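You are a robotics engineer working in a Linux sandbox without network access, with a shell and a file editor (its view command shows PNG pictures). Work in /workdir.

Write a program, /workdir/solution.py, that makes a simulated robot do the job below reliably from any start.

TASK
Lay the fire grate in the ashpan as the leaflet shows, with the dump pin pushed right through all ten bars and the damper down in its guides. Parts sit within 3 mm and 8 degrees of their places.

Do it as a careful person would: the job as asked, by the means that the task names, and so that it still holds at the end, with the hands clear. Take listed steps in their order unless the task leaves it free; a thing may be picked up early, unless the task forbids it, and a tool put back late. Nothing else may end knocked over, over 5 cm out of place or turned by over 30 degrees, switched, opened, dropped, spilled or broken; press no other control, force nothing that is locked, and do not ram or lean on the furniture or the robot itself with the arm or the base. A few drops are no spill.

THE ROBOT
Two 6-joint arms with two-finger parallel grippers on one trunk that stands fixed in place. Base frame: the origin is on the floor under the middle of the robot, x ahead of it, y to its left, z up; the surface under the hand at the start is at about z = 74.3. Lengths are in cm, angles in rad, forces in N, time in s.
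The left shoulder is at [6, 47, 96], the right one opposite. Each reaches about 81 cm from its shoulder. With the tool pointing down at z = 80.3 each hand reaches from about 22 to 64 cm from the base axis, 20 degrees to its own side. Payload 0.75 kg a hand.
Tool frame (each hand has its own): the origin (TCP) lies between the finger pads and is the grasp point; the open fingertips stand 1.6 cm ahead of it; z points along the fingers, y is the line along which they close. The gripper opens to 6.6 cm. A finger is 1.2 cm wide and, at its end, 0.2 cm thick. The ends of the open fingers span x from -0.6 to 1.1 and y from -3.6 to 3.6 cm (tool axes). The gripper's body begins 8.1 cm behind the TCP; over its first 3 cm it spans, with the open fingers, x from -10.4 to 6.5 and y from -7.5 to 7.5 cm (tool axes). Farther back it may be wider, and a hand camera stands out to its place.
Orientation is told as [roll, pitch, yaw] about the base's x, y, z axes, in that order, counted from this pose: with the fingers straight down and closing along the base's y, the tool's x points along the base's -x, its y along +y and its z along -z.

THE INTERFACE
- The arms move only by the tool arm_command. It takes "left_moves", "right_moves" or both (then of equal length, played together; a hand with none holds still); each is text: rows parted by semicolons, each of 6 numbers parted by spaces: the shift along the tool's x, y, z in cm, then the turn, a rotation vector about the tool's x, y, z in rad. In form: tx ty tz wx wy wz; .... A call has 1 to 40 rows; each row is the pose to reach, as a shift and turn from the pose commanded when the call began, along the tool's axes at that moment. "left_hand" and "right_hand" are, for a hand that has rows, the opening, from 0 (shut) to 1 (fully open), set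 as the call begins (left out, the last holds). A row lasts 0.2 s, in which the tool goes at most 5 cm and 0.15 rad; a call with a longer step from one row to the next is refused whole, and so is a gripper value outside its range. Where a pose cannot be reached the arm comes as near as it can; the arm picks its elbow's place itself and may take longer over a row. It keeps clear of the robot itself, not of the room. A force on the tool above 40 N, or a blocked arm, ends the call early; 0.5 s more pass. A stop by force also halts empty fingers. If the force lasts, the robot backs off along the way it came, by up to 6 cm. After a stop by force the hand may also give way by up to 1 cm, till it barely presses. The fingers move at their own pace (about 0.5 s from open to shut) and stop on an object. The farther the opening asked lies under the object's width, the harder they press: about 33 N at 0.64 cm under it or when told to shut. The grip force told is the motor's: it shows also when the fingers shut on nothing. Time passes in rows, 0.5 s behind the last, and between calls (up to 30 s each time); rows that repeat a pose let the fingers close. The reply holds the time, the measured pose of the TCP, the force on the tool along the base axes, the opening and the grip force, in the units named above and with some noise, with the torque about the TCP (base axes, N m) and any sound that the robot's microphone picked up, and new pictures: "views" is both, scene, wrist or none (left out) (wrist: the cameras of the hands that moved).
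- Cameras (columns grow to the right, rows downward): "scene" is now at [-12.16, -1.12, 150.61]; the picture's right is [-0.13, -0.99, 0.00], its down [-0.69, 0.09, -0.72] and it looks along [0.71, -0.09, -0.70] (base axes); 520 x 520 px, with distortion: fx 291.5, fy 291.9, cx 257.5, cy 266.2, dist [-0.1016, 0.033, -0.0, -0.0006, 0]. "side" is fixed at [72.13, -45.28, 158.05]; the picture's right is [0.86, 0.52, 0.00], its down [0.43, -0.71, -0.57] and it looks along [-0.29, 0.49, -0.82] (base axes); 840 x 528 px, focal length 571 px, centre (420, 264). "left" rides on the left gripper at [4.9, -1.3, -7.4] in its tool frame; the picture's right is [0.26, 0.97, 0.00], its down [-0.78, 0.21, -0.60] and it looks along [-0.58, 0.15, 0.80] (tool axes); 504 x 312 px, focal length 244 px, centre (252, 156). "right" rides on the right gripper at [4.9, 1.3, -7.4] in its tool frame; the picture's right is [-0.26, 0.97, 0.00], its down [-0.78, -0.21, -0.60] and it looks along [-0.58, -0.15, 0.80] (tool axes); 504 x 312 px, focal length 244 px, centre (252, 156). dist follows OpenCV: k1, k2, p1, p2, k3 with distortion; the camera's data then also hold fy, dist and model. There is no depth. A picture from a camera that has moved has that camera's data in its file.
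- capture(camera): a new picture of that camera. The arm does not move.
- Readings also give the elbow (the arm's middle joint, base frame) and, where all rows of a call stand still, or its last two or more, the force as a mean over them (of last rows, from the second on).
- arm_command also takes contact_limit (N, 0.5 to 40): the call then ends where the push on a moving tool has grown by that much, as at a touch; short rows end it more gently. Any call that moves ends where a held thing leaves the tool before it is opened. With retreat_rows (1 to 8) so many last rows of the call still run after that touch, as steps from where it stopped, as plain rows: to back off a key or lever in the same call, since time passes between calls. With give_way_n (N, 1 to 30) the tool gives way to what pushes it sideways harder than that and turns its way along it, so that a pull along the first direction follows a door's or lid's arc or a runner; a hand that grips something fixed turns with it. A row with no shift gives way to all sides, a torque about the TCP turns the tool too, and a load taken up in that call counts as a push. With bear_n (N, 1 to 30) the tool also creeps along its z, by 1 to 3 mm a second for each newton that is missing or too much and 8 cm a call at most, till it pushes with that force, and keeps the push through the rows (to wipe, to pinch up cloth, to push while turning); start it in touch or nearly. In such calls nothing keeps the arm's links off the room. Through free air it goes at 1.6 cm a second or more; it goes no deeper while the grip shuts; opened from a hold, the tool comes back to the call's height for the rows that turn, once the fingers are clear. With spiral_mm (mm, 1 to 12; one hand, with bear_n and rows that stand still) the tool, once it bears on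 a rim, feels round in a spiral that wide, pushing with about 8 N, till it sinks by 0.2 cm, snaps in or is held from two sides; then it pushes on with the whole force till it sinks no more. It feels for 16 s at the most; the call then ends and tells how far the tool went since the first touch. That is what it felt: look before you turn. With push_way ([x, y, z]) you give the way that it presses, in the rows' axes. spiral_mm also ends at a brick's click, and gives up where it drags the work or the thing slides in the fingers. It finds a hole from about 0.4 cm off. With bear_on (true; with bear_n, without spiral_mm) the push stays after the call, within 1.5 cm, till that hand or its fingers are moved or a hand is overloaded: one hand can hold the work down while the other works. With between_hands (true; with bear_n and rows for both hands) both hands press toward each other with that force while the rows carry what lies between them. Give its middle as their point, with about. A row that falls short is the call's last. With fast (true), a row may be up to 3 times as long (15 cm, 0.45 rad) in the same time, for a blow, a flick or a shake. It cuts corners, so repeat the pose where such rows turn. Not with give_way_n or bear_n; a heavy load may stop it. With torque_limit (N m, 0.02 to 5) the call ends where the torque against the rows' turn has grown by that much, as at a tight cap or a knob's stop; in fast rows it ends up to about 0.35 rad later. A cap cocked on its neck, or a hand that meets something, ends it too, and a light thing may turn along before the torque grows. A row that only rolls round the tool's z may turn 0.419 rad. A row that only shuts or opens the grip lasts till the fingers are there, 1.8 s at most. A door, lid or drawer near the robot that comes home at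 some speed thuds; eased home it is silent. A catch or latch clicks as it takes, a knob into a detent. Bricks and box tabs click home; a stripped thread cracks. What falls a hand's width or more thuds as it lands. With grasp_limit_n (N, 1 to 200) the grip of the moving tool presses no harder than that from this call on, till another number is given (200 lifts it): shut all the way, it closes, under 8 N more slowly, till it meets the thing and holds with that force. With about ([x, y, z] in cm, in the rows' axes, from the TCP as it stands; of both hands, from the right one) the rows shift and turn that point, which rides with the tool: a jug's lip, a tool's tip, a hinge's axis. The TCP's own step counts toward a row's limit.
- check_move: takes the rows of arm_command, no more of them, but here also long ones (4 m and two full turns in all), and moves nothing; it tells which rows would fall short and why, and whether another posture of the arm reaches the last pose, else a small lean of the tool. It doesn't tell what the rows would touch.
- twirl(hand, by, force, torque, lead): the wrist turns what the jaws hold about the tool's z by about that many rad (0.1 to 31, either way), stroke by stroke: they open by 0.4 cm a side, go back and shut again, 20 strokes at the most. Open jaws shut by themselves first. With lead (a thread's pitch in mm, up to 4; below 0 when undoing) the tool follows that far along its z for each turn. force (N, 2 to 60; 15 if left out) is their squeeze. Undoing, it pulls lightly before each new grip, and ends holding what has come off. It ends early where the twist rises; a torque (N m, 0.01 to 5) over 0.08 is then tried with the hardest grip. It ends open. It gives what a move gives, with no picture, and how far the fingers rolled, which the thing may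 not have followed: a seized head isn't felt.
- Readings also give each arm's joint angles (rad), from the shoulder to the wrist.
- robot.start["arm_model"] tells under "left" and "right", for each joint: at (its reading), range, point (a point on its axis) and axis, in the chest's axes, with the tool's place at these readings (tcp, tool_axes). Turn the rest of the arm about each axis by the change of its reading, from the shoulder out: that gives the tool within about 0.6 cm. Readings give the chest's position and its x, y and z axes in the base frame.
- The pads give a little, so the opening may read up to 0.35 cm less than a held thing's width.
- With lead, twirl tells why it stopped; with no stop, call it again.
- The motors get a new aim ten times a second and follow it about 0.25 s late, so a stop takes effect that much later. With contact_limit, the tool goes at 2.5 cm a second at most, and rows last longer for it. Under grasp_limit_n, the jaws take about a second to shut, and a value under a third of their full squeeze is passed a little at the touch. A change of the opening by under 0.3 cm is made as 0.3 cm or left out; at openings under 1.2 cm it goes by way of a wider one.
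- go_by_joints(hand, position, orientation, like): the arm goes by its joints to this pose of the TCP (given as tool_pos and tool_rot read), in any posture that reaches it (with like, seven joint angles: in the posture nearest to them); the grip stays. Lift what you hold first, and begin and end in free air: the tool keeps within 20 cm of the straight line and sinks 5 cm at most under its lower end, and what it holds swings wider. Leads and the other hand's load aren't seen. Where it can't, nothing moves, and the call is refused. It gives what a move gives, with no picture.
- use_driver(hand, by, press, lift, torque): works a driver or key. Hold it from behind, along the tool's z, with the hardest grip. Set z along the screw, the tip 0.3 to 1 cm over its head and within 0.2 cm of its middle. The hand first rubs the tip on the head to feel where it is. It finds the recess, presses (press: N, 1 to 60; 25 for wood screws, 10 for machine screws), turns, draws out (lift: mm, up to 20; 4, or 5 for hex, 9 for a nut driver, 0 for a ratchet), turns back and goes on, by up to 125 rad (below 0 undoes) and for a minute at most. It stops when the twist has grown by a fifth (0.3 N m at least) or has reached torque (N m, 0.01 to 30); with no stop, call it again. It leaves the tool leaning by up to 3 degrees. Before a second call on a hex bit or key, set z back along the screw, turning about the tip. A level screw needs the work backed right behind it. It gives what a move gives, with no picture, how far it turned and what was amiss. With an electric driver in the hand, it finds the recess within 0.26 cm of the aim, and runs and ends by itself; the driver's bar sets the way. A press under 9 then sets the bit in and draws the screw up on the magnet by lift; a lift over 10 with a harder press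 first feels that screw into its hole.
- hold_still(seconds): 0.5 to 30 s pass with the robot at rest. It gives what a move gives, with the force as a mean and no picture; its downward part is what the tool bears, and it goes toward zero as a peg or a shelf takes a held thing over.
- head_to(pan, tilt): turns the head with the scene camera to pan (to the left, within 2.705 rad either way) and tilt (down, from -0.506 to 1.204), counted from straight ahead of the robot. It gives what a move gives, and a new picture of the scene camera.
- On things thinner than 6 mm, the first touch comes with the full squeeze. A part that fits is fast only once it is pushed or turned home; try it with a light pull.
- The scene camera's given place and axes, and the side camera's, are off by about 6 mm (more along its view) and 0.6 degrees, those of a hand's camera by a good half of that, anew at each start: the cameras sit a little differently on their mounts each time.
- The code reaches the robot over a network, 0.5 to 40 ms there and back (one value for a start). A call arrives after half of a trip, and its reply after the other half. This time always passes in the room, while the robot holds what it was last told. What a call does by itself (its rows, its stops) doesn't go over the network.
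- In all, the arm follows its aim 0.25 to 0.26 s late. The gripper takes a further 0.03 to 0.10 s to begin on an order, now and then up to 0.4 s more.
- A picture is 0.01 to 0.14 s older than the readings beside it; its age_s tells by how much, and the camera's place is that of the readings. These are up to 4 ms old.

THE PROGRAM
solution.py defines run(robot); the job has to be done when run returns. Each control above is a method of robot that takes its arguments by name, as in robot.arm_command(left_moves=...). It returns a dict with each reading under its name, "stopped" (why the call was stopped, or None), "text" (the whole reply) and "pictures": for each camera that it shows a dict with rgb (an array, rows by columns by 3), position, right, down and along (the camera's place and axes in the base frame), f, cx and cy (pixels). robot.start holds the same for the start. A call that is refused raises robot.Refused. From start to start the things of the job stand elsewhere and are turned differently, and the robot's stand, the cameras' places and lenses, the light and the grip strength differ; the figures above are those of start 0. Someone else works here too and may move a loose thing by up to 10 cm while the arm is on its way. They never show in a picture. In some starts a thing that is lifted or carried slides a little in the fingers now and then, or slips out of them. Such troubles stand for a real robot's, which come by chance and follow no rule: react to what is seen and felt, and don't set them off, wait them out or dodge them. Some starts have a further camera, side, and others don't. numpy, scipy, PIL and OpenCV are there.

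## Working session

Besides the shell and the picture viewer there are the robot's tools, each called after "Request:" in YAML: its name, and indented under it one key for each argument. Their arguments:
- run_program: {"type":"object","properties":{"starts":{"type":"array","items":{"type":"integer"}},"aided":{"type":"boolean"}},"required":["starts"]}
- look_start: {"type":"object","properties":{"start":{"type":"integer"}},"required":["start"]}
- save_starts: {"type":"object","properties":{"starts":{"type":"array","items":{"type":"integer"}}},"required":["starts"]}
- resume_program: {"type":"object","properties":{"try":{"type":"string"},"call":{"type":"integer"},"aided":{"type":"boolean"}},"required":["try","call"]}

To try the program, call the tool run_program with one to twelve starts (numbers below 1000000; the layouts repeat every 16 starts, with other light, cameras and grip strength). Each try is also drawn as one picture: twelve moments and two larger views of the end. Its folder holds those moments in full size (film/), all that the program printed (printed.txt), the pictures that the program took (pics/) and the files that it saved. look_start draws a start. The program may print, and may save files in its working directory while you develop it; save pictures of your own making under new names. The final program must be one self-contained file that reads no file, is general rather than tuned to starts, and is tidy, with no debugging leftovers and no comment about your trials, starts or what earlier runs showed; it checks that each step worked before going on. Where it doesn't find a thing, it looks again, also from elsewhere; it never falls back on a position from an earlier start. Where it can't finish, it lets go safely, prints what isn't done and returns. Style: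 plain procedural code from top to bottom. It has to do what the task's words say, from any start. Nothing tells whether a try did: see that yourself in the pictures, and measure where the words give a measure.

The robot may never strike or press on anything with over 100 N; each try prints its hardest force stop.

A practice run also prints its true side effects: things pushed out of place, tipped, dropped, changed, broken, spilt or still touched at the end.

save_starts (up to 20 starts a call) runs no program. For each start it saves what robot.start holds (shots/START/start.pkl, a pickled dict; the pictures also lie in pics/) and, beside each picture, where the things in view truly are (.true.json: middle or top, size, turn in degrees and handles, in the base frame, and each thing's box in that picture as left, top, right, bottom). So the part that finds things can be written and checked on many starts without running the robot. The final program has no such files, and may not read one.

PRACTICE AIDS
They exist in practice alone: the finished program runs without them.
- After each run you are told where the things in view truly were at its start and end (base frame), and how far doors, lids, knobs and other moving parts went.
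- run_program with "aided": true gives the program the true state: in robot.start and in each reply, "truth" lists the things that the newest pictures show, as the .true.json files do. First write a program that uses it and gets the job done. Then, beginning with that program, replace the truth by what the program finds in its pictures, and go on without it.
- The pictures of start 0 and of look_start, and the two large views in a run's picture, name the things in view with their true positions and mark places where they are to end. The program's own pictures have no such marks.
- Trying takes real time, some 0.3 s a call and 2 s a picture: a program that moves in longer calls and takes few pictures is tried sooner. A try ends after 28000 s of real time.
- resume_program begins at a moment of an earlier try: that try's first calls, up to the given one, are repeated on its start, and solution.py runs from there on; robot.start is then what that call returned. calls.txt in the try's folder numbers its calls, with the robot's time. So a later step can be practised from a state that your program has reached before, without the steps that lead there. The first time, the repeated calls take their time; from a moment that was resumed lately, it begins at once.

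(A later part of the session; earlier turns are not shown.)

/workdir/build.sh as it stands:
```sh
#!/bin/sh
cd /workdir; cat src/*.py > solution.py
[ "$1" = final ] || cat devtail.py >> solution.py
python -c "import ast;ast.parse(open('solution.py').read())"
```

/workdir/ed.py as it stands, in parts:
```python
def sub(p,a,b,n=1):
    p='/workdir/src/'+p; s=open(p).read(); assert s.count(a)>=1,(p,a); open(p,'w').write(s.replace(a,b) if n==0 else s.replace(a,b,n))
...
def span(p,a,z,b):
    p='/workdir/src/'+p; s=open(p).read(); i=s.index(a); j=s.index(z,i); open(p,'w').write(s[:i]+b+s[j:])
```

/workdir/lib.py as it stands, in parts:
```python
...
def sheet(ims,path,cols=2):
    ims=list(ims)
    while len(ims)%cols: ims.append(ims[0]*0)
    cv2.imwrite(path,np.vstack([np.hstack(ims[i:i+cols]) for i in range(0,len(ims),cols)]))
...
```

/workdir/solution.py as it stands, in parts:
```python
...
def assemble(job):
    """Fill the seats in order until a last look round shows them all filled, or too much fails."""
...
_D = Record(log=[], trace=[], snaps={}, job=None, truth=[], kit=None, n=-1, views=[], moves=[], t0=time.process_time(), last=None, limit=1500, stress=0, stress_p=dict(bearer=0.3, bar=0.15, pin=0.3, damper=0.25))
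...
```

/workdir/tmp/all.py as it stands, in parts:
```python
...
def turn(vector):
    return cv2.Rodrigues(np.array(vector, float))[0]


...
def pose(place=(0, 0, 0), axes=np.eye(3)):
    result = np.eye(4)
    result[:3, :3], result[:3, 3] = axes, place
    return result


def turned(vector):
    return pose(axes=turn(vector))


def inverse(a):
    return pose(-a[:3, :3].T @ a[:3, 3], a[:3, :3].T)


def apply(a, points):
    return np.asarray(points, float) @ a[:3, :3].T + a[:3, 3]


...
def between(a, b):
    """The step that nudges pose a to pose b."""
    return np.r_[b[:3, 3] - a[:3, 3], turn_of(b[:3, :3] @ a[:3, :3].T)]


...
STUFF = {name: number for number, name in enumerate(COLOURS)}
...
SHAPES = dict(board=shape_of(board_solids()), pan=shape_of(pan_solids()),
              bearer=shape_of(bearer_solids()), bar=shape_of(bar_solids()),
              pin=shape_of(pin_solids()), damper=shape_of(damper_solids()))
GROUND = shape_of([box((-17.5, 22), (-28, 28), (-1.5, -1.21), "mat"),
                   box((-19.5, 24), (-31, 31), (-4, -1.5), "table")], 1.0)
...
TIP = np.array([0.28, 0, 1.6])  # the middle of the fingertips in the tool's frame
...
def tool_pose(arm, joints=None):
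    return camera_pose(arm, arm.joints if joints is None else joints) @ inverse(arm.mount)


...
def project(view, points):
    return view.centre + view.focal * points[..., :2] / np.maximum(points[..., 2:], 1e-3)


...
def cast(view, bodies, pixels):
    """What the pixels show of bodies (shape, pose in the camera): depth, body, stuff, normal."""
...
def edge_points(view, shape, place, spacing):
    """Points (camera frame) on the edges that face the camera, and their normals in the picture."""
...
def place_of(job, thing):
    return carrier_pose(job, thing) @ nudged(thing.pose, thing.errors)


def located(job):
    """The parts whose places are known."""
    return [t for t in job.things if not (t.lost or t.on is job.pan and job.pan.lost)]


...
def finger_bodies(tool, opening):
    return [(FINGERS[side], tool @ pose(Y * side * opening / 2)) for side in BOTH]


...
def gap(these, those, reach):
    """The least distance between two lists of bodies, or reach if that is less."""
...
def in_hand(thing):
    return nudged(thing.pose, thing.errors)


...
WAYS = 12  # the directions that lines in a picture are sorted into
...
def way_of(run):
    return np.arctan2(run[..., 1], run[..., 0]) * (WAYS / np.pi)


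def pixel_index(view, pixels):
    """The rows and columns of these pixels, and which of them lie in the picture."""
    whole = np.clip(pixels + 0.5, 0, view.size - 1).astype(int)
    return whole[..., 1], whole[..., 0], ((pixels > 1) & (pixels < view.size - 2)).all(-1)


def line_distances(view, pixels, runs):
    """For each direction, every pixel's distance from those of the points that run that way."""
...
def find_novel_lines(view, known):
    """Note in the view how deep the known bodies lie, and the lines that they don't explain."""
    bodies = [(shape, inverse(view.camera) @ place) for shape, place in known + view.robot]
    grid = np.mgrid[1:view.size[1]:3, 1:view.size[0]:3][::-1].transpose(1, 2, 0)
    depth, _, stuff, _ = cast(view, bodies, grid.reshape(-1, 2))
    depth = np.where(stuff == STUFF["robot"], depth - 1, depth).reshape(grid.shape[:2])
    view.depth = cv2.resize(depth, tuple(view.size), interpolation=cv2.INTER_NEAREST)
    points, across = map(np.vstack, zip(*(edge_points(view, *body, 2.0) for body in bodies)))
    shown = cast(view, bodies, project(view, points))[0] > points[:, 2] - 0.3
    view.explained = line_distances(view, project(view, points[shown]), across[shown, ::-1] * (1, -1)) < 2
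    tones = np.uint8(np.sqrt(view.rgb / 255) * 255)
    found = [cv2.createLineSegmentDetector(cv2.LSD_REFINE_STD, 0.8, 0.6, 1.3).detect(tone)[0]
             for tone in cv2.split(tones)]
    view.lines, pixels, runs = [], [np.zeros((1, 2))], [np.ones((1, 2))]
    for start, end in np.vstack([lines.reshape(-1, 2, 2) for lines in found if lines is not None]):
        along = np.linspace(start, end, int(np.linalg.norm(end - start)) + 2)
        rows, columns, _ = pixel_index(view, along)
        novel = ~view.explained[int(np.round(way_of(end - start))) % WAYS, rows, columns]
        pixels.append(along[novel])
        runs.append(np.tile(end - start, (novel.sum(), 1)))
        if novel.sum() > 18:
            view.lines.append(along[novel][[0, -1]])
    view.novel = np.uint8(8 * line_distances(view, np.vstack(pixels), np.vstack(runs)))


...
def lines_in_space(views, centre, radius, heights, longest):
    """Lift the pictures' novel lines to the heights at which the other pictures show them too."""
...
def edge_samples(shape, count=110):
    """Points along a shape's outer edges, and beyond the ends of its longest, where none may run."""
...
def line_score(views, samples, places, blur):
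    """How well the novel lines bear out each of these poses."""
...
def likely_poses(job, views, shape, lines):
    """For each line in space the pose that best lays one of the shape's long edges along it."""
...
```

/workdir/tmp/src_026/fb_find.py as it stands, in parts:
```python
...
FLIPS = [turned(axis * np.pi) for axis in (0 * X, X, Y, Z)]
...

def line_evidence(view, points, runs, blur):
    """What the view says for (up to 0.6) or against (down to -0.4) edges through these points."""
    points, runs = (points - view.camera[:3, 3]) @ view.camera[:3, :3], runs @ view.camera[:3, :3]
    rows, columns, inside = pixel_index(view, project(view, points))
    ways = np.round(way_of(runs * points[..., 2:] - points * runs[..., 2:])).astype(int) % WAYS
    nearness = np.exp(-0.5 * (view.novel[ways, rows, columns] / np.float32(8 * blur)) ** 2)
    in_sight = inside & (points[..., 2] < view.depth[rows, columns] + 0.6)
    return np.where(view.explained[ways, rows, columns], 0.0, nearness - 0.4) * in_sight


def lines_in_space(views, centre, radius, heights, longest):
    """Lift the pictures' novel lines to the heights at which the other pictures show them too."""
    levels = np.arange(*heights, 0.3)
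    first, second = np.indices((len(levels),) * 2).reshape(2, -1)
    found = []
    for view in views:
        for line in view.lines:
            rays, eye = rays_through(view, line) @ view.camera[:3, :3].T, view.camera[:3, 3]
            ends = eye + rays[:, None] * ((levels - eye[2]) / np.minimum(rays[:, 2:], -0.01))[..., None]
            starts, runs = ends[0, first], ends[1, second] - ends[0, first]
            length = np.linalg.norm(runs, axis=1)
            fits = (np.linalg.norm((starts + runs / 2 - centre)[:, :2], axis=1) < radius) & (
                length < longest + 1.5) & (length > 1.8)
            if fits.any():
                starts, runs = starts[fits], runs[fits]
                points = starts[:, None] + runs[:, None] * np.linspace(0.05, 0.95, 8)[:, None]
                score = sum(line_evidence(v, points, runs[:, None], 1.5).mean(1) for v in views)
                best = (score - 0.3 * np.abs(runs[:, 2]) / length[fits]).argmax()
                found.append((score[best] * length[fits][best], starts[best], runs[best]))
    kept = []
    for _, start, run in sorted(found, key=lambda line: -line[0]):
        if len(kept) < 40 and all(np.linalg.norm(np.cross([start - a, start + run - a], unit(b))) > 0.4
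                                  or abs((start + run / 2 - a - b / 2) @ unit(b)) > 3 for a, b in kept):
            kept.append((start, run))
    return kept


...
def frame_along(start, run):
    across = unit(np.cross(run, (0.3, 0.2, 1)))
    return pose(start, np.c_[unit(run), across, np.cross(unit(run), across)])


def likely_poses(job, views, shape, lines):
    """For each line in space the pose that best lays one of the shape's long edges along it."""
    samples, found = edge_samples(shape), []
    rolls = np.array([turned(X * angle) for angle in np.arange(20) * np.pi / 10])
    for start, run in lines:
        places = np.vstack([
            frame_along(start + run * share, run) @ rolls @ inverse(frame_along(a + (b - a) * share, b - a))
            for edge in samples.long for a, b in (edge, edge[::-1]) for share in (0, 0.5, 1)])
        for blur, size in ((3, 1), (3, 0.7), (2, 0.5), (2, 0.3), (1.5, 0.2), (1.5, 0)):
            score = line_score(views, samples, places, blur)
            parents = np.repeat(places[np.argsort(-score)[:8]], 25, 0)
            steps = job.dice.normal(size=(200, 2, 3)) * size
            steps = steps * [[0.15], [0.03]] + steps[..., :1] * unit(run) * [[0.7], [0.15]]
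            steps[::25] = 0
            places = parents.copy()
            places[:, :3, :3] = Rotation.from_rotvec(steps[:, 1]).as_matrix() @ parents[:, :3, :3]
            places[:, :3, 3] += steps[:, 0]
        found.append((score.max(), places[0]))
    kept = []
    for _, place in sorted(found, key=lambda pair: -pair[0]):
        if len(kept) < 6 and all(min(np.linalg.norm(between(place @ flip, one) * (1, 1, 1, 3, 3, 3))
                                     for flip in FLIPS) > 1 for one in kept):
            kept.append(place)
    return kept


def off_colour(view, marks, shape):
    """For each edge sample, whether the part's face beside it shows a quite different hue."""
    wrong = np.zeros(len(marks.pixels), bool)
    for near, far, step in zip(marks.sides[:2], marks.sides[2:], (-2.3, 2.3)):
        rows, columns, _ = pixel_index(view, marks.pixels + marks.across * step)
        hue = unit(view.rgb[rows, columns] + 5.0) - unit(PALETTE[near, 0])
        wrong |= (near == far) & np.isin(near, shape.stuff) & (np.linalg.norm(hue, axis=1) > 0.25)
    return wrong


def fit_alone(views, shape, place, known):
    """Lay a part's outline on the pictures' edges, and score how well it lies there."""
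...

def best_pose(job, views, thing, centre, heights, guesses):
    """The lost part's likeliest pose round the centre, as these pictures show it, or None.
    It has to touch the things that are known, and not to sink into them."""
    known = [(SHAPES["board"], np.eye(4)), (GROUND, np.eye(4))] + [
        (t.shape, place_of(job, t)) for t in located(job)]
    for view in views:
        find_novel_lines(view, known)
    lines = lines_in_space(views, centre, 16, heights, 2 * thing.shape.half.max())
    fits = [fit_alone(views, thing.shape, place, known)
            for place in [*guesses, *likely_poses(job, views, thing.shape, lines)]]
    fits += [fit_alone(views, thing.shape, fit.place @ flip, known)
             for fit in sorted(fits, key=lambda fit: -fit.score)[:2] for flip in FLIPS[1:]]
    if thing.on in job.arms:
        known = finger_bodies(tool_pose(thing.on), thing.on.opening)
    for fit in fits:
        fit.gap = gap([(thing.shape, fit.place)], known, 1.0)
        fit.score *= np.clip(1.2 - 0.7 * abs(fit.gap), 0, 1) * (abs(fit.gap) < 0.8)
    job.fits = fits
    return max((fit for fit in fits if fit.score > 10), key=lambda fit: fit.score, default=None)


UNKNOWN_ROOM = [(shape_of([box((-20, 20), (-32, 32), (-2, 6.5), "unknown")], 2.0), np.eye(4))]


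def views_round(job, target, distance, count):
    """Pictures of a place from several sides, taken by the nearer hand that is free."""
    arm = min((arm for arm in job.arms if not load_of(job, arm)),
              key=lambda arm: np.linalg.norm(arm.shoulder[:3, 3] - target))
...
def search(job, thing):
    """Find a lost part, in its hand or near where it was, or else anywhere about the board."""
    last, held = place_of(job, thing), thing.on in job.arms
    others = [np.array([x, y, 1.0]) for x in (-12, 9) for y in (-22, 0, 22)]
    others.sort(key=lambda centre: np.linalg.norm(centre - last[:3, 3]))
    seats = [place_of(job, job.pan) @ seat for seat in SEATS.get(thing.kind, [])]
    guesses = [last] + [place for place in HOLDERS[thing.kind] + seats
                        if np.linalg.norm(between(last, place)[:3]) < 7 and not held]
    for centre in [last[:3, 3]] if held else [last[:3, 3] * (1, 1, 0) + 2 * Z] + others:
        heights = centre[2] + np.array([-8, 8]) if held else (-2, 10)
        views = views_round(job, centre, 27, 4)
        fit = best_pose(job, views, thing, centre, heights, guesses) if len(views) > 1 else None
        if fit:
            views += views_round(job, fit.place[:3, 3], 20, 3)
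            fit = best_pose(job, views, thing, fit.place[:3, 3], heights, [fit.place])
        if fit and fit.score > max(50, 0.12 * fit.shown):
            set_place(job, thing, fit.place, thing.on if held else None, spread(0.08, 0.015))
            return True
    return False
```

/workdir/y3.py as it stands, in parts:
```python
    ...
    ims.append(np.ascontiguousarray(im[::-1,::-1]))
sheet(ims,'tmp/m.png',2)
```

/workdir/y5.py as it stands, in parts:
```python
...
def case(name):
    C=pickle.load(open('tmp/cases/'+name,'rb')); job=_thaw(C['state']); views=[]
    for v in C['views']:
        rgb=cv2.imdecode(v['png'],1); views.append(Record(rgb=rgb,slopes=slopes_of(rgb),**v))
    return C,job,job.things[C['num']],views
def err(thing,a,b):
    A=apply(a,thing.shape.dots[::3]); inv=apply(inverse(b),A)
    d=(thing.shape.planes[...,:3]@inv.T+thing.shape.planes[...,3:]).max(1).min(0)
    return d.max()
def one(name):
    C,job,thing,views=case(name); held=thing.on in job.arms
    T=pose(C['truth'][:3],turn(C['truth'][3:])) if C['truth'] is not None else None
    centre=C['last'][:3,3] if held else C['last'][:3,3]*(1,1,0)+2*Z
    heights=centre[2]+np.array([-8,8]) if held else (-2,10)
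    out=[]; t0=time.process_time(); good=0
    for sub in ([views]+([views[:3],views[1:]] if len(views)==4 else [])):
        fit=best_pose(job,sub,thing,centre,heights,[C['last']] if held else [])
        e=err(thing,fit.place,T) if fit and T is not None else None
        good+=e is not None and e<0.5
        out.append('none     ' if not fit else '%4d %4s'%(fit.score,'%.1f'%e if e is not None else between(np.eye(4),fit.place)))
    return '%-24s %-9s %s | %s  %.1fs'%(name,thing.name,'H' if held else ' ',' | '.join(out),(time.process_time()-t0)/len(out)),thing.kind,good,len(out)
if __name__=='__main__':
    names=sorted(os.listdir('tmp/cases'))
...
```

```bash
cd /workdir; cat > tmp/p1.py <<'E'
TH=float(os.environ.get('TH',0.2))
def edge_pixels(view):
    du, dv = (s[..., :3].mean(2) for s in view.slopes[0.7])
    rows, columns = np.nonzero(cv2.Canny(np.int16(du * 1000), np.int16(dv * 1000), 1000*TH*0.6, 1000*TH, L2gradient=True))
    return np.c_[columns, rows].astype(float), np.c_[-dv[rows, columns], du[rows, columns]]

def find_novel_lines(view, known):
    """Note in the view how deep the known bodies lie, and the lines that they don't explain."""
    bodies = [(shape, inverse(view.camera) @ place) for shape, place in known + view.robot]
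    grid = np.mgrid[1:view.size[1]:3, 1:view.size[0]:3][::-1].transpose(1, 2, 0)
    depth, _, stuff, _ = cast(view, bodies, grid.reshape(-1, 2))
    depth = np.where(stuff == STUFF["robot"], depth - 1, depth).reshape(grid.shape[:2])
    view.depth = cv2.resize(depth, tuple(view.size), interpolation=cv2.INTER_NEAREST)
    points, across = map(np.vstack, zip(*(edge_points(view, *body, 2.0) for body in bodies)))
    shown = cast(view, bodies, project(view, points))[0] > points[:, 2] - 0.3
    view.explained = line_distances(view, project(view, points[shown]), across[shown, ::-1] * (1, -1)) < 2
    tones = np.uint8(np.sqrt(view.rgb / 255) * 255)
    found = [cv2.createLineSegmentDetector(cv2.LSD_REFINE_STD, 0.8, 0.6, 1.3).detect(tone)[0]
             for tone in cv2.split(tones)]
    view.lines, pixels, runs = [], [np.zeros((1, 2))], [np.ones((1, 2))]
    p, r = edge_pixels(view)
    rows, columns, _ = pixel_index(view, p)
    novel = ~view.explained[np.round(way_of(r)).astype(int) % WAYS, rows, columns]
    pixels.append(p[novel]); runs.append(r[novel]); view.specks = p[novel]
    for start, end in np.vstack([lines.reshape(-1, 2, 2) for lines in found if lines is not None]):
        along = np.linspace(start, end, int(np.linalg.norm(end - start)) + 2)
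        rows, columns, _ = pixel_index(view, along)
        novel = ~view.explained[int(np.round(way_of(end - start))) % WAYS, rows, columns]
        pixels.append(along[novel])
        runs.append(np.tile(end - start, (novel.sum(), 1)))
        if novel.sum() > 18:
            view.lines.append(along[novel][[0, -1]])
    view.novel = np.uint8(8 * line_distances(view, np.vstack(pixels), np.vstack(runs)))
E
cat > y6.py <<'E'
import sys; a=sys.argv[1:]; sys.argv=['x']
src=open('y5.py').read(); exec(src[:src.index("if __name__")])
ims=[]
for name in a:
    C,job,thing,views=case(name+'.pkl')
    T=pose(C['truth'][:3],turn(C['truth'][3:])); centre=C['last'][:3,3]*(1,1,0)+2*Z
    known = [(SHAPES["board"], np.eye(4)), (GROUND, np.eye(4))] + [(t.shape, place_of(job, t)) for t in located(job)]
    for v in views: find_novel_lines(v,known)
    S=edge_samples(thing.shape)
    lines=lines_in_space(views, centre, 16, (-2,10), 2 * thing.shape.half.max())
    P=likely_poses(job,views,thing.shape,lines)
    print(name,'true',[line_score(views,S,np.array([T]),b).round(1) for b in (3,2,1.5)])
    for p in P: print('   ',between(np.eye(4),p),line_score(views,S,np.array([p]),1.5).round(1),err(thing,p,T).round(1))
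    for v in views[:2]:
        im=cv2.resize(v.rgb[...,::-1],None,fx=2,fy=2,interpolation=cv2.INTER_CUBIC)
        for q in getattr(v,'specks',[]): im[int(2*q[1]),int(2*q[0])]=(0,0,255)
        for l in v.lines: cv2.line(im,*[tuple(int(x*2) for x in p) for p in l],(255,0,255),1)
        ims.append(np.ascontiguousarray(im[::-1,::-1]))
sheet(ims[:4],'tmp/m.png',2)
E
export OMP_NUM_THREADS=1 OPENBLAS_NUM_THREADS=1; PATCH=tmp/p1.py python y6.py 026_start13_46 023_start32_56 026_start0_77 020_start2_85
```

```text
026_start13_46 true [array([171.7]), array([142.8]), array([116.1])]
    [11.975 13.44   3.1    0.036  0.043  0.011] [92.8] 1.6
    [12.02  14.241  2.236 -0.009  0.049  0.017] [55.8] 1.1
    [26.087  4.056 -3.877 -0.051  2.84   0.005] [50.6] 14.7
    [25.446  6.025 -3.049 -3.057 -0.083 -0.627] [49.3] 14.4
    [25.26   5.6   -1.981 -0.004  2.859 -0.052] [46.4] 13.7
    [27.194 20.899 -0.182  1.001  1.018  1.519] [43.3] 18.9
023_start32_56 true [array([159.9]), array([122.4]), array([90.2])]
    [12.201 13.656  1.947  0.385 -0.     3.099] [69.9] 0.9
    [28.967  4.873 -1.61   2.667 -0.111  1.421] [57.2] 18.6
    [12.085 11.992  1.992 -0.025  0.252 -0.036] [56.8] 1.7
    [28.745  6.075 -0.576  0.119  2.204 -0.206] [47.6] 18.9
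    [12.021 15.307  2.128  0.442  0.002  3.1  ] [47.6] 1.7
    [29.495  5.517 -2.131 -0.094  2.169  0.264] [44.5] 19.5
026_start0_77 true [array([141.]), array([93.8]), array([59.])]
    [ 12.025 -13.553   1.972  -0.017   0.268  -0.018] [55.3] 1.1
    [ 30.265 -18.034   5.067  -0.483   0.974  -1.08 ] [42.7] 23.4
    [ 31.801 -16.905   2.663  -0.582   0.949  -1.051] [38.5] 24.6
    [ 12.208 -12.016   1.647  -0.077   0.208  -0.013] [37.1] 1.6
    [ -0.055 -27.741   4.25    1.983   2.018  -0.326] [34.7] 21.8
    [ 18.276 -31.482   5.98    1.085  -0.972   0.642] [34.7] 13.6
020_start2_85 true [array([138.2]), array([95.9]), array([62.7])]
    [12.075 13.545  2.05  -0.37   0.037 -3.108] [65.9] 1.0
    [25.945  4.71  -3.134 -3.035 -0.149 -0.623] [58.9] 14.7
    [24.606 -2.728 -0.091  0.067 -0.88   0.107] [52.7] 16.3
    [12.222 11.916  1.703  0.036  0.313  0.028] [49.5] 1.6
    [25.571  5.969 -2.629  3.049  0.125  0.723] [47.1] 14.3
    [24.21   4.215  0.346 -0.054  2.264 -0.077] [40.6] 13.0
```

View /workdir/tmp/m.png

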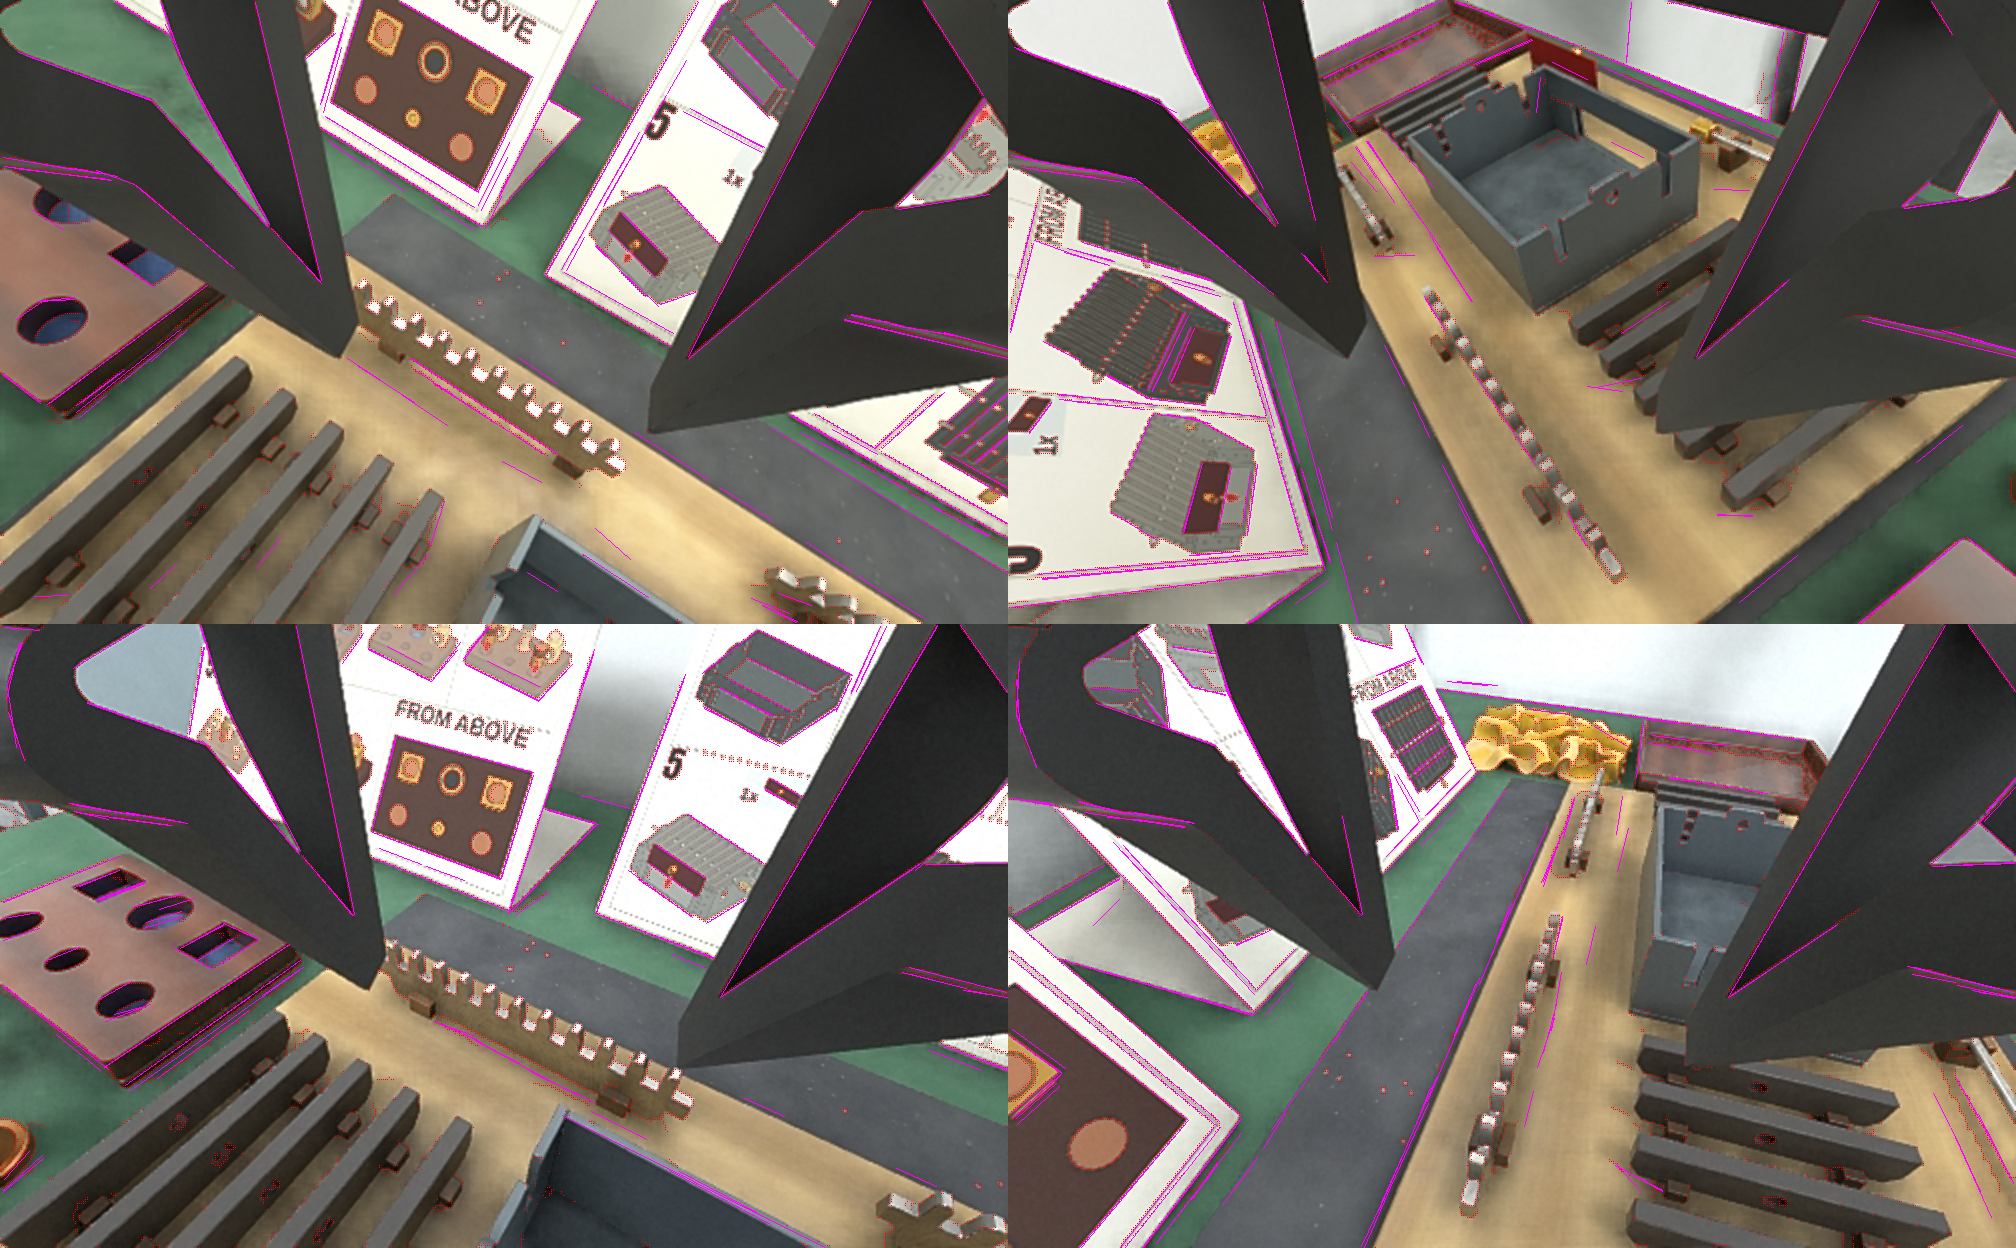

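```bash
cd /workdir; cat ed.py; cat > tmp/e3.py <<'E'
exec(open('ed.py').read())
F='src/fb_find.py'
s=open(F).read()
a=s.index('def find_novel_lines'); b=s.index('def line_evidence')
s=s[:a]+'''def find_novel_lines(view, known):
    """Note in the view how deep the known bodies lie, and the lines and the bits of edges that
    they don't explain."""
    def novel(pixels, runs):
        rows, columns, _ = pixel_index(view, pixels)
        return ~view.explained[np.round(way_of(runs)).astype(int) % WAYS, rows, columns]

    bodies = [(shape, inverse(view.camera) @ place) for shape, place in known + view.robot]
    grid = np.mgrid[1:view.size[1]:3, 1:view.size[0]:3][::-1].transpose(1, 2, 0)
    depth, _, stuff, _ = cast(view, bodies, grid.reshape(-1, 2))
    depth = np.where(stuff == STUFF["robot"], depth - 1, depth).reshape(grid.shape[:2])
    view.depth = cv2.resize(depth, tuple(view.size), interpolation=cv2.INTER_NEAREST)
    points, across = map(np.vstack, zip(*(edge_points(view, *body, 2.0) for body in bodies)))
    shown = cast(view, bodies, project(view, points))[0] > points[:, 2] - 0.3
    view.explained = line_distances(view, project(view, points[shown]),
                                    across[shown, ::-1] * (1, -1)) < 2
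    du, dv = (np.int16(1000 * slope[..., :3].mean(2)) for slope in view.slopes[0.7])
    bits = np.nonzero(cv2.Canny(du, dv, 120, 200, L2gradient=True))
    view.lines, pixels, runs = [], [np.c_[bits[::-1]]], [np.c_[-dv[bits], du[bits]]]
    found = [cv2.createLineSegmentDetector(cv2.LSD_REFINE_STD, 0.8, 0.6, 1.3).detect(tone)[0]
             for tone in cv2.split(np.uint8(np.sqrt(view.rgb / 255) * 255))]
    for start, end in (line.reshape(2, 2) for lines in found if lines is not None for line in lines):
        pixels.append(np.linspace(start, end, int(np.linalg.norm(end - start)) + 2))
        runs.append(np.tile(end - start, (len(pixels[-1]), 1)))
        fresh = pixels[-1][novel(pixels[-1], runs[-1])]
        view.lines += [fresh[[0, -1]]] if len(fresh) > 18 else []
    pixels, runs = np.vstack(pixels), np.vstack(runs)
    fresh = novel(pixels, runs)
    view.novel = np.uint8(8 * line_distances(view, pixels[fresh], runs[fresh]))


'''+s[b:]
a=s.index('def likely_poses'); b=s.index('def off_colour')
s=s[:a]+'''def poses_along(shape, start, run):
    """The poses that lay one of the shape's long edges along a line in space."""
    rolls = np.array([turned(X * angle) for angle in np.arange(20) * np.pi / 10])
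    return np.vstack([frame_along(start + run * share, run) @ rolls
                      @ inverse(frame_along(a + (b - a) * share, b - a))
                      for edge in edge_samples(shape).long for a, b in (edge, edge[::-1])
                      for share in (0, 0.5, 1)])


def poses_in_pinch(thing, angle):
    """The poses of a held part that has swung by about this angle and slid between the pads."""
    return tool_pose(thing.on) @ np.array([
        pose(TIP + (x, 0, z), turn(Y * (angle + more))) @ pose(-TIP) @ in_hand(thing)
        for x, z, more in product(np.arange(-3, 3.1, 0.4), np.arange(-1.2, 3, 0.4), (-0.06, 0, 0.06))])


def jiggled(job, views, shape, places, sizes):
    """The best score and pose to be had by jiggling the best of the poses, in rounds of these
    sizes, and most of all along and about the part's length."""
    samples, length = edge_samples(shape), np.eye(3)[shape.half.argmax()]
    for size in sizes:
        score = line_score(views, samples, places, min(1.5 + 1.5 * size, 3))
        steps = job.dice.normal(size=(200, 2, 3)) * size
        steps = steps * [[0.15], [0.03]] + job.dice.normal(size=(200, 2, 1)) * size * length * [[0.7], [0.15]]
        steps[::25] = 0
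        pivots, turns = job.dice.choice(samples.points, 200), Rotation.from_rotvec(steps[:, 1])
        nudges = np.tile(np.eye(4), (200, 1, 1))
        nudges[:, :3, :3], nudges[:, :3, 3] = turns.as_matrix(), steps[:, 0] + pivots - turns.apply(pivots)
        places = np.repeat(places[np.argsort(-score)[:8]], 25, 0) @ nudges
    return score.max(), places[0]


def likely_poses(job, views, shape, bunches, support):
    """The few poses, from among bunches of them, that fit best and come near what must bear them."""
    found = [jiggled(job, views, shape, places, (1, 0.7, 0.5, 0.3, 0.2, 0)) for places in bunches]
    kept = []
    for _, place in sorted(found, key=lambda pair: -pair[0]):
        if len(kept) < 6 and abs(gap([(shape, place)], support, 2)) < 1.5 and all(
                min(np.linalg.norm(between(place @ flip, one) * (1, 1, 1, 3, 3, 3)) for flip in FLIPS) > 1
                for one in kept):
            kept.append(place)
    sizes = (2, 1, 0.5, 0.3, 2, 1, 0.5, 0.3, 2, 0.5, 0.3, 0.2, 0.1, 0)
    return [jiggled(job, views, shape, place[None], sizes)[1] for place in kept]


'''+s[b:]
a=s.index('    lines = lines_in_space(views, centre, 16'); b=s.index('    job.fits = fits')
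s=s[:a]+'''    if thing.on in job.arms:
        support = finger_bodies(tool_pose(thing.on), thing.on.opening)
        bunches = [poses_in_pinch(thing, angle) for angle in np.arange(-1.62, 1.7, 0.18)]
    else:
        support = known
        bunches = [poses_along(thing.shape, *line)
                   for line in lines_in_space(views, centre, 2 * thing.shape.half.max())]
    fits = [fit_alone(views, thing.shape, place, known)
            for place in guesses + likely_poses(job, views, thing.shape, bunches, support)]
    fits += [fit_alone(views, thing.shape, fit.place @ flip, known)
             for fit in sorted(fits, key=lambda fit: -fit.score)[:2] for flip in FLIPS[1:]]
    for fit in fits:
        fit.gap = gap([(thing.shape, fit.place)], support, 1.0)
        fit.score *= np.clip(1.2 - 0.7 * abs(fit.gap), 0, 1) * (abs(fit.gap) < 0.8)
'''+s[b:]
s=s.replace('def best_pose(job, views, thing, centre, heights, guesses):','def best_pose(job, views, thing, centre, guesses):')
s=s.replace('def lines_in_space(views, centre, radius, heights, longest):','def lines_in_space(views, centre, longest):')
s=s.replace('levels = np.arange(*heights, 0.3)','levels = np.arange(-2, 10, 0.3)')
s=s.replace('''            fits = (np.linalg.norm((starts + runs / 2 - centre)[:, :2], axis=1) < radius) & (
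                length < longest + 1.5) & (length > 1.8)
''','''            middles = (starts + runs / 2)[:, :2]
            fits = ((np.linalg.norm(middles - centre[:2], axis=1) < 16) & (middles[:, 0] < 22)
                    & (length < longest + 1.5) & (length > 1.8))
''')
s=s.replace('''        heights = centre[2] + np.array([-8, 8]) if held else (-2, 10)
''','').replace('centre, heights, guesses)','centre, guesses)').replace('fit.place[:3, 3], heights, [fit.place])','fit.place[:3, 3], [fit.place])')
open(F,'w').write(s)
E
python tmp/e3.py; sed -i 's/best_pose(job,sub,thing,centre,heights,/best_pose(job,sub,thing,centre,/' y5.py; export OMP_NUM_THREADS=1 OPENBLAS_NUM_THREADS=1; time python y5.py bearer 020_start4_616
```

```text
def sub(p,a,b,n=1):
    p='/workdir/src/'+p; s=open(p).read(); assert s.count(a)>=1,(p,a); open(p,'w').write(s.replace(a,b) if n==0 else s.replace(a,b,n))
def tail(p,a,b):
    p='/workdir/src/'+p; s=open(p).read(); open(p,'w').write(s[:s.index(a)]+b)
def span(p,a,z,b):
    p='/workdir/src/'+p; s=open(p).read(); i=s.index(a); j=s.index(z,i); open(p,'w').write(s[:i]+b+s[j:])multiprocessing.pool.RemoteTraceback: 
"""
Traceback (most recent call last):
  File "/workdir/y5.py", line 23, in one
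    fit=best_pose(job,sub,thing,centre,[C['last']] if held else [])
  File "/workdir/tmp/all.py", line 1349, in best_pose
    for place in guesses + likely_poses(job, views, thing.shape, bunches, support)]
                           ~~~~~~~~~~~~^^^^^^^^^^^^^^^^^^^^^^^^^^^^^^^^^^^^^^^^^^^
  File "/workdir/tmp/all.py", line 1299, in likely_poses
    return [jiggled(job, views, shape, place[None], sizes)[1] for place in kept]
            ~~~~~~~^^^^^^^^^^^^^^^^^^^^^^^^^^^^^^^^^^^^^^^
  File "/workdir/tmp/all.py", line 1285, in jiggled
    places = np.repeat(places[np.argsort(-score)[:8]], 25, 0) @ nudges
             ~~~~~~~~~~~~~~~~~~~~~~~~~~~~~~~~~~~~~~~~~~~~~~~~~^~~~~~~~
ValueError: operands could not be broadcast together with remapped shapes [original->remapped]: (25,4,4)->(25,newaxis,newaxis) (200,4,4)->(200,newaxis,newaxis)  and requested shape (4,4)
"""

The above exception was the direct cause of the following exception:

Traceback (most recent call last):
  File "/workdir/y5.py", line 35, in <module>
    for line,k,g,n in p.imap(one,names):
                      ~~~~~~^^^^^^^^^^^
ValueError: operands could not be broadcast together with remapped shapes [original->remapped]: (25,4,4)->(25,newaxis,newaxis) (200,4,4)->(200,newaxis,newaxis)  and requested shape (4,4)

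real	0m4.907s
user	0m8.394s
sys	0m0.172s
```

```bash
cd /workdir; sed -i 's/jiggled(job, views, shape, place\[None\], sizes)/jiggled(job, views, shape, np.array([place] * 8), sizes)/' src/fb_find.py; export OMP_NUM_THREADS=1 OPENBLAS_NUM_THREADS=1; time python y5.py bearer 020_start4_616
```

```text
020_start2_85.pkl        bearer 2    | none      |  137  0.1 |  104  0.1  4.7s
020_start4_616.pkl       damper 14 H | none       2.2s
023_start32_116.pkl      bearer 2    |  265  0.0 |  193  0.0 |  186  0.1  5.1s
023_start32_56.pkl       bearer 2    |  234  0.0 |  195  0.0 |  153  0.0  5.0s
026_start0_77.pkl        bearer 1    |  204  0.1 |  179  0.1 |  194  0.1  4.7s
026_start13_127.pkl      bearer 1    |  215  0.0 |  113  0.2 |  172  0.1  4.9s
026_start13_35.pkl       bearer 2  H |  142 [12.329 14.288  8.015  0.277 -0.029  0.   ]  3.7s
026_start13_46.pkl       bearer 2    |  287  0.0 |  233  0.0 |  202  0.0  4.8s
026_start1_60.pkl        bearer 1    |  219  0.0 |  182  0.1 |  207  0.0  5.1s
026_start6_115.pkl       bearer 2    |  286  0.0 |  243  0.0 |  215  0.0  4.7s
026_start6_86.pkl        bearer 2    |  276  0.0 |  198  0.0 |  227  0.0  4.7s
{'bearer': array([26, 28]), 'damper': array([0, 1])}
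real	1m15.697s
user	2m19.679s
sys	0m0.232s
```

```bash
cd /workdir; cat > tmp/e4.py <<'E'
exec(open('ed.py').read())
F='fb_find.py'
sub(F,'levels = np.arange(-2, 10, 0.3)','levels = np.arange(max(centre[2] - 8, -2), centre[2] + 8, 0.3)')
span(F,'    if thing.on in job.arms:\n        support','    fits = [fit_alone','''    support, bunches = known, [poses_along(thing.shape, *line)
                               for line in lines_in_space(views, centre, 2 * thing.shape.half.max())]
    if thing.on in job.arms:
        support = finger_bodies(tool_pose(thing.on), thing.on.opening)
        bunches += [poses_in_pinch(thing, angle) for angle in np.arange(-1.62, 1.7, 0.18)]
''')
E
python tmp/e4.py; cat > y6.py <<'E'
import sys; a=sys.argv[1:]; sys.argv=['x']
src=open('y5.py').read(); exec(src[:src.index("if __name__")])
_lp=likely_poses
def likely_poses(job,views,shape,bunches,support):
    S=edge_samples(shape); print('true',line_score(views,S,np.array([T]),1.5).round(1), len(bunches),'bunches; nearest start',[round(float(min(err(thing,p,T) for p in b[::7])),1) for b in bunches])
    P=_lp(job,views,shape,bunches,support)
    for p in P: print('   ',between(np.eye(4),p),line_score(views,S,np.array([p]),1.5).round(1),err(thing,p,T).round(1))
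    return P
for name in a:
    C,job,thing,views=case(name+'.pkl'); held=thing.on in job.arms
    T=pose(C['truth'][:3],turn(C['truth'][3:])); centre=C['last'][:3,3] if held else C['last'][:3,3]*(1,1,0)+2*Z
    if held: print('in tool: last',between(np.eye(4),in_hand(thing)),'change',between(in_hand(thing),inverse(tool_pose(thing.on))@T))
    for seed in range(2):
        job.dice=np.random.default_rng(seed)
        fit=best_pose(job,views,thing,centre,[]); print(name,fit and (fit.score,err(thing,fit.place,T)))
E
export OMP_NUM_THREADS=1 OPENBLAS_NUM_THREADS=1; python y6.py 020_start2_85 020_start4_616
```

```text
true [62.7] 40 bunches; nearest start [1.3, 1.2, 1.8, 1.8, 6.2, 10.9, 10.9, 4.3, 6.1, 4.0, 10.4, 9.3, 11.0, 1.6, 9.1, 8.9, 9.1, 9.9, 6.0, 8.4, 8.4, 3.7, 6.5, 5.0, 9.1, 9.8, 5.1, 9.2, 11.5, 8.2, 8.4, 9.1, 8.6, 9.7, 1.6, 6.7, 7.0, 10.5, 11.5, 4.8]
    [12.119 13.517  1.928 -0.419  0.034 -3.106] [68.8] 1.0
    [22.289 -0.819  1.748 -0.09   2.247 -0.005] [42.6] 14.4
    [ 4.887 -0.019  7.228  0.009 -2.565 -0.026] [34.6] 13.6
    [ 4.191 -0.232  6.252 -0.054 -2.524 -0.195] [33.4] 13.7
    [14.879 17.52  -1.44   2.542 -0.039 -1.795] [27.7] 4.0
    [ 4.894  1.476  7.236 -0.031 -2.589 -0.215] [28.2] 12.0
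020_start2_85 None
true [62.7] 40 bunches; nearest start [1.3, 1.2, 1.8, 1.8, 6.2, 10.9, 10.9, 4.3, 6.1, 4.0, 10.4, 9.3, 11.0, 1.6, 9.1, 8.9, 9.1, 9.9, 6.0, 8.4, 8.4, 3.7, 6.5, 5.0, 9.1, 9.8, 5.1, 9.2, 11.5, 8.2, 8.4, 9.1, 8.6, 9.7, 1.6, 6.7, 7.0, 10.5, 11.5, 4.8]
    [12.086 13.549  2.003 -0.403  0.037 -3.104] [69.4] 1.1
    [12.248 11.95   1.82   0.02   0.333  0.035] [51.4] 1.6
    [22.161  0.279  1.772 -0.027  2.254 -0.119] [35.7] 13.3
    [ 4.939  0.004  7.311 -2.956  0.009  0.817] [32.3] 13.5
    [ 4.284  1.464  6.435 -0.082 -2.579 -0.272] [31.7] 12.0
    [14.777 12.966 -1.064  2.554 -0.022 -1.821] [27.6] 3.8
020_start2_85 None
in tool: last [ 1.662  0.     1.411  3.142  0.    -0.01 ] change [-1.808  0.373  1.269 -0.623 -1.117 -0.392]
true [31.8] 59 bunches; nearest start [0.4, 3.4, 12.3, 17.4, 8.6, 9.2, 15.3, 17.3, 18.9, 11.0, 11.6, 8.7, 12.8, 10.4, 12.0, 8.6, 10.0, 11.0, 8.9, 11.9, 10.5, 10.1, 17.7, 12.9, 14.5, 17.7, 13.7, 13.4, 11.8, 11.1, 4.1, 10.8, 9.0, 1.4, 7.3, 7.2, 8.4, 17.8, 11.6, 11.7, 3.0, 3.2, 3.3, 3.2, 3.2, 3.0, 3.0, 2.8, 2.6, 2.5, 2.3, 2.1, 2.3, 2.2, 2.4, 2.6, 2.7, 3.0, 3.1]
    [-9.47  -0.202 10.945 -0.657  1.197  0.361] [37.6] 0.3
    [-3.603  7.513 15.363 -2.386  1.743  0.264] [19.4] 13.8
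    [-7.94   2.232 14.202 -0.075 -0.759  0.098] [5.5] 5.3
    [-11.473  -0.453  11.958  -0.032   0.594  -0.067] [2.8] 4.2
    [-8.117  2.065 13.979  0.013 -1.6   -0.016] [2.9] 6.3
    [-7.811 -0.167 14.24   0.012 -0.544 -0.019] [2.9] 4.5
020_start4_616 (np.float64(100.8658977232347), np.float64(0.07345260513105814))
true [31.8] 59 bunches; nearest start [0.4, 3.4, 12.3, 17.4, 8.6, 9.2, 15.3, 17.3, 18.9, 11.0, 11.6, 8.7, 12.8, 10.4, 12.0, 8.6, 10.0, 11.0, 8.9, 11.9, 10.5, 10.1, 17.7, 12.9, 14.5, 17.7, 13.7, 13.4, 11.8, 11.1, 4.1, 10.8, 9.0, 1.4, 7.3, 7.2, 8.4, 17.8, 11.6, 11.7, 3.0, 3.2, 3.3, 3.2, 3.2, 3.0, 3.0, 2.8, 2.6, 2.5, 2.3, 2.1, 2.3, 2.2, 2.4, 2.6, 2.7, 3.0, 3.1]
    [-9.424 -0.232 10.938 -0.653  1.18   0.365] [38.] 0.3
    [-6.324  5.573 16.147 -0.108 -0.08  -1.267] [15.1] 11.2
    [-9.596  5.111 17.719  0.231  0.2   -1.222] [13.6] 8.9
    [-15.676  -5.792  19.87    2.04   -0.181   2.365] [5.1] 11.0
    [-7.779 -0.089 14.238  0.009 -0.546 -0.024] [2.9] 4.4
    [-8.11   2.057 13.912  0.001 -1.693  0.024] [3.2] 6.2
020_start4_616 (np.float64(100.82382940809293), np.float64(0.0734052684896355))
```

```bash
cd /workdir; sed -i 's/if np.linalg.norm(between(last, place)\[:3\]) < 7 and not held\]/if np.linalg.norm(between(last, place)[:2]) < 7 and not held]/' src/fb_find.py; grep -n "between(last, place)" src/fb_find.py; export OMP_NUM_THREADS=1 OPENBLAS_NUM_THREADS=1; time python y5.py
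```

```text
261:                        if np.linalg.norm(between(last, place)[:2]) < 7 and not held]
020_start2_85.pkl        bearer 2    | none      |  137  0.1 |  104  0.1  4.5s
022_start3_378.pkl       bar 12      | none       3.1s
022_start8_26.pkl        bar 7       |   95  0.0 |   85  0.0 |   61  5.2  5.3s
023_start37_26.pkl       damper 14   |  152  0.1 |  103  0.1 |  129  1.2  5.2s
026_start13_35.pkl       bearer 2  H |  141 [12.327 14.289  8.024  0.047  0.436 -3.11 ]  6.5s
{'damper': array([81, 82]), 'bar': array([59, 61]), 'bearer': array([26, 28]), 'pin': array([3, 3])}
real	7m30.624s
user	14m41.368s
sys	0m1.288s
```

```bash
cd /workdir; cat resume.py; cat tmp/r1.py; cat > tmp/r1.py <<'E'
def resumed(job):
    _D.limit = _D.n + 130
    assemble(job)
E
python resume.py 026_start13 35 tmp/r1.py; tail -5 solution.py | cut -c1-100; sed -n 33,40p runs/026_start13/calls.txt | cut -c1-150
```

```text
# dev: resume.py RUN CALL file-with-def-resumed : builds solution.py that goes on from that mark
import sys,pickle,zlib,base64,os
os.system('./build.sh')
D=pickle.load(open(f'runs/{sys.argv[1]}/log.pkl','rb')); n=int(sys.argv[2])
blob=base64.b64encode(zlib.compress(pickle.dumps((n,D['snaps'][n],D['kit'])))).decode()
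s=open('solution.py').read().replace('RESUME = None','RESUME = "%s"'%blob)+'\n'+open(sys.argv[3]).read()
open('solution.py','w').write(s)
def resumed(job):
    assemble(job)
    wind_up(job)
    pickle.dump(dict(start=robot.start, log=_D.log, views=_D.views, snaps=_D.snaps, kit=_D.kit, move

def resumed(job):
    _D.limit = _D.n + 130
    assemble(job)
33 69.0 s arm_command
34 71.3 s arm_command
35 71.3 s capture
36 75.5 s arm_command
37 80.6 s arm_command
38 81.7 s arm_command
39 81.7 s capture
40 85.3 s arm_command
```

Request:
resume_program:
  try: "026_start13"
  call: 36

```text
start 13: the program ran to its end; ended at 372 s after 130 calls; force stops 0; side effects: grate bar5 is still touched; grate bar5 does not stay where it was left; picture: runs/027_start13/film.png
truly, at the start (base frame, cm): notched bearer middle [58.5, 13.5, 77.4], turned -90.0 degrees; notched bearer middle [58.5, -13.5, 77.4], turned -90.0 degrees; fire bar middle [46.0, 12.8, 76.7], turned -90.0 degrees; fire bar middle [46.0, 15.7, 76.7], turned -90.0 degrees; fire bar middle [46.0, 18.6, 76.7], turned -90.0 degrees; fire bar middle [46.0, 21.5, 76.7], turned -90.0 degrees; fire bar middle [46.0, 24.4, 76.7], turned -90.0 degrees; fire bar middle [46.0, -12.8, 76.7], turned -90.0 degrees; fire bar middle [46.0, -15.7, 76.7], turned -90.0 degrees; fire bar middle [46.0, -18.6, 76.7], turned -90.0 degrees; fire bar middle [46.0, -21.5, 76.7], turned -90.0 degrees; fire bar middle [46.0, -24.4, 76.7], turned -90.0 degrees; damper middle [33.4, -15.0, 77.7], turned -90.0 degrees; dump pin middle [33.4, 13.5, 77.2], turned 0.0 degrees; ashpan middle [45.6, 0.0, 79.0], turned -90.0 degrees; grate kit board middle [46.0, 0.0, 75.9], turned -90.0 degrees
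truly, at the end (base frame, cm): notched bearer middle [42.0, 0.0, 79.6], turned -89.0 degrees; notched bearer middle [49.9, 0.0, 79.6], turned -89.0 degrees; fire bar middle [46.0, 12.8, 76.7], turned -90.0 degrees; fire bar middle [46.0, 15.7, 76.7], turned -90.0 degrees; fire bar middle [45.8, 18.6, 76.7], turned -89.0 degrees; fire bar middle [46.0, 21.5, 76.7], turned -90.0 degrees; fire bar middle [46.0, 24.4, 76.7], turned -90.0 degrees; fire bar middle [45.8, -0.9, 83.1], turned -89.0 degrees; fire bar middle [46.0, -15.7, 76.7], turned -90.0 degrees; fire bar middle [46.0, -18.6, 76.7], turned -90.0 degrees; fire bar middle [46.0, -21.5, 76.7], turned -90.0 degrees; fire bar middle [46.0, -24.4, 76.7], turned -90.0 degrees; damper middle [33.4, -15.0, 77.6], turned -90.0 degrees; dump pin middle [33.4, 13.5, 77.2], turned 0.0 degrees; ashpan middle [45.6, 0.0, 79.0], turned -89.0 degrees; grate kit board middle [46.0, 0.0, 75.9], turned -90.0 degrees
search bearer 2 False [12.297 13.541 16.449  0.003 -0.    -0.006] [(6, 1115, -0.08), (0, 480, 1.0), (0, 482, 1.0), (-5, 1107, -0.09)]
search bearer 2 True [ 8.708 10.003  0.301  0.039 -1.583  0.044] [(432, 1147, -0.05), (431, 1144, -0.05), (431, 1146, -0.05), (431, 1146, -0.05)]
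Traceback (most recent call last):
  File "solution.py", line 2402, in run
    kit = _D.kit; w = _wrap(robot); _D.kit = kit; _D.job = _thaw(state, w); _D.last = robot.start; resumed(_D.job)
                                                                                                   ~~~~~~~^^^^^^^^
  File "solution.py", line 2413, in resumed
    assemble(job)
    ~~~~~~~~^^^^^
  File "solution.py", line 2268, in assemble
    ok = lay(job, thing, seat, plan)
  File "solution.py", line 2221, in lay
    return put_in(job, thing, seat, plan.put.release) and seat_of(job, thing) is not None
           ~~~~~~^^^^^^^^^^^^^^^^^^^^^^^^^^^^^^^^^^^^
  File "solution.py", line 1950, in lower_in
    if not line_up(job, eyes, thing, lambda: goal(aim), tolerance):
           ~~~~~~~^^^^^^^^^^^^^^^^^^^^^^^^^^^^^^^^^^^^^^^^^^^^^^^^
  File "solution.py", line 1926, in line_up
    steer(job, thing, goal(), tolerance, point)
    ~~~~~^^^^^^^^^^^^^^^^^^^^^^^^^^^^^^^^^^^^^^
  File "solution.py", line 1814, in steer
    settle(job, arm, goal @ pose(point), held @ pose(point), tolerance)
    ~~~~~~^^^^^^^^^^^^^^^^^^^^^^^^^^^^^^^^^^^^^^^^^^^^^^^^^^^^^^^^^^^^^
  File "solution.py", line 446, in settle
    if not follow(job, arm, [arm.joints + best[1] * (k + 1) / count for k in range(count)]):
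           ~~~~~~^^^^^^^^^^^^^^^^^^^^^^^^^^^^^^^^^^^^^^^^^^^^^^^^^^^^^^^^^^^^^^^^^^^^^^^^^^
  File "solution.py", line 2370, in _follow
    ok = _fo(job, arm, path, *a, **k); r = _D.last
  File "solution.py", line 394, in follow
    stop = send(job, arm, commands + commands[-1:] * 2, opening)
  File "solution.py", line 364, in send
    reply = job.robot.arm_command(**order)
  File "solution.py", line 2346, in call
    if _D.n > _D.limit: raise SystemExit
                        ^^^^^^^^^^^^^^^^
SystemExit
```

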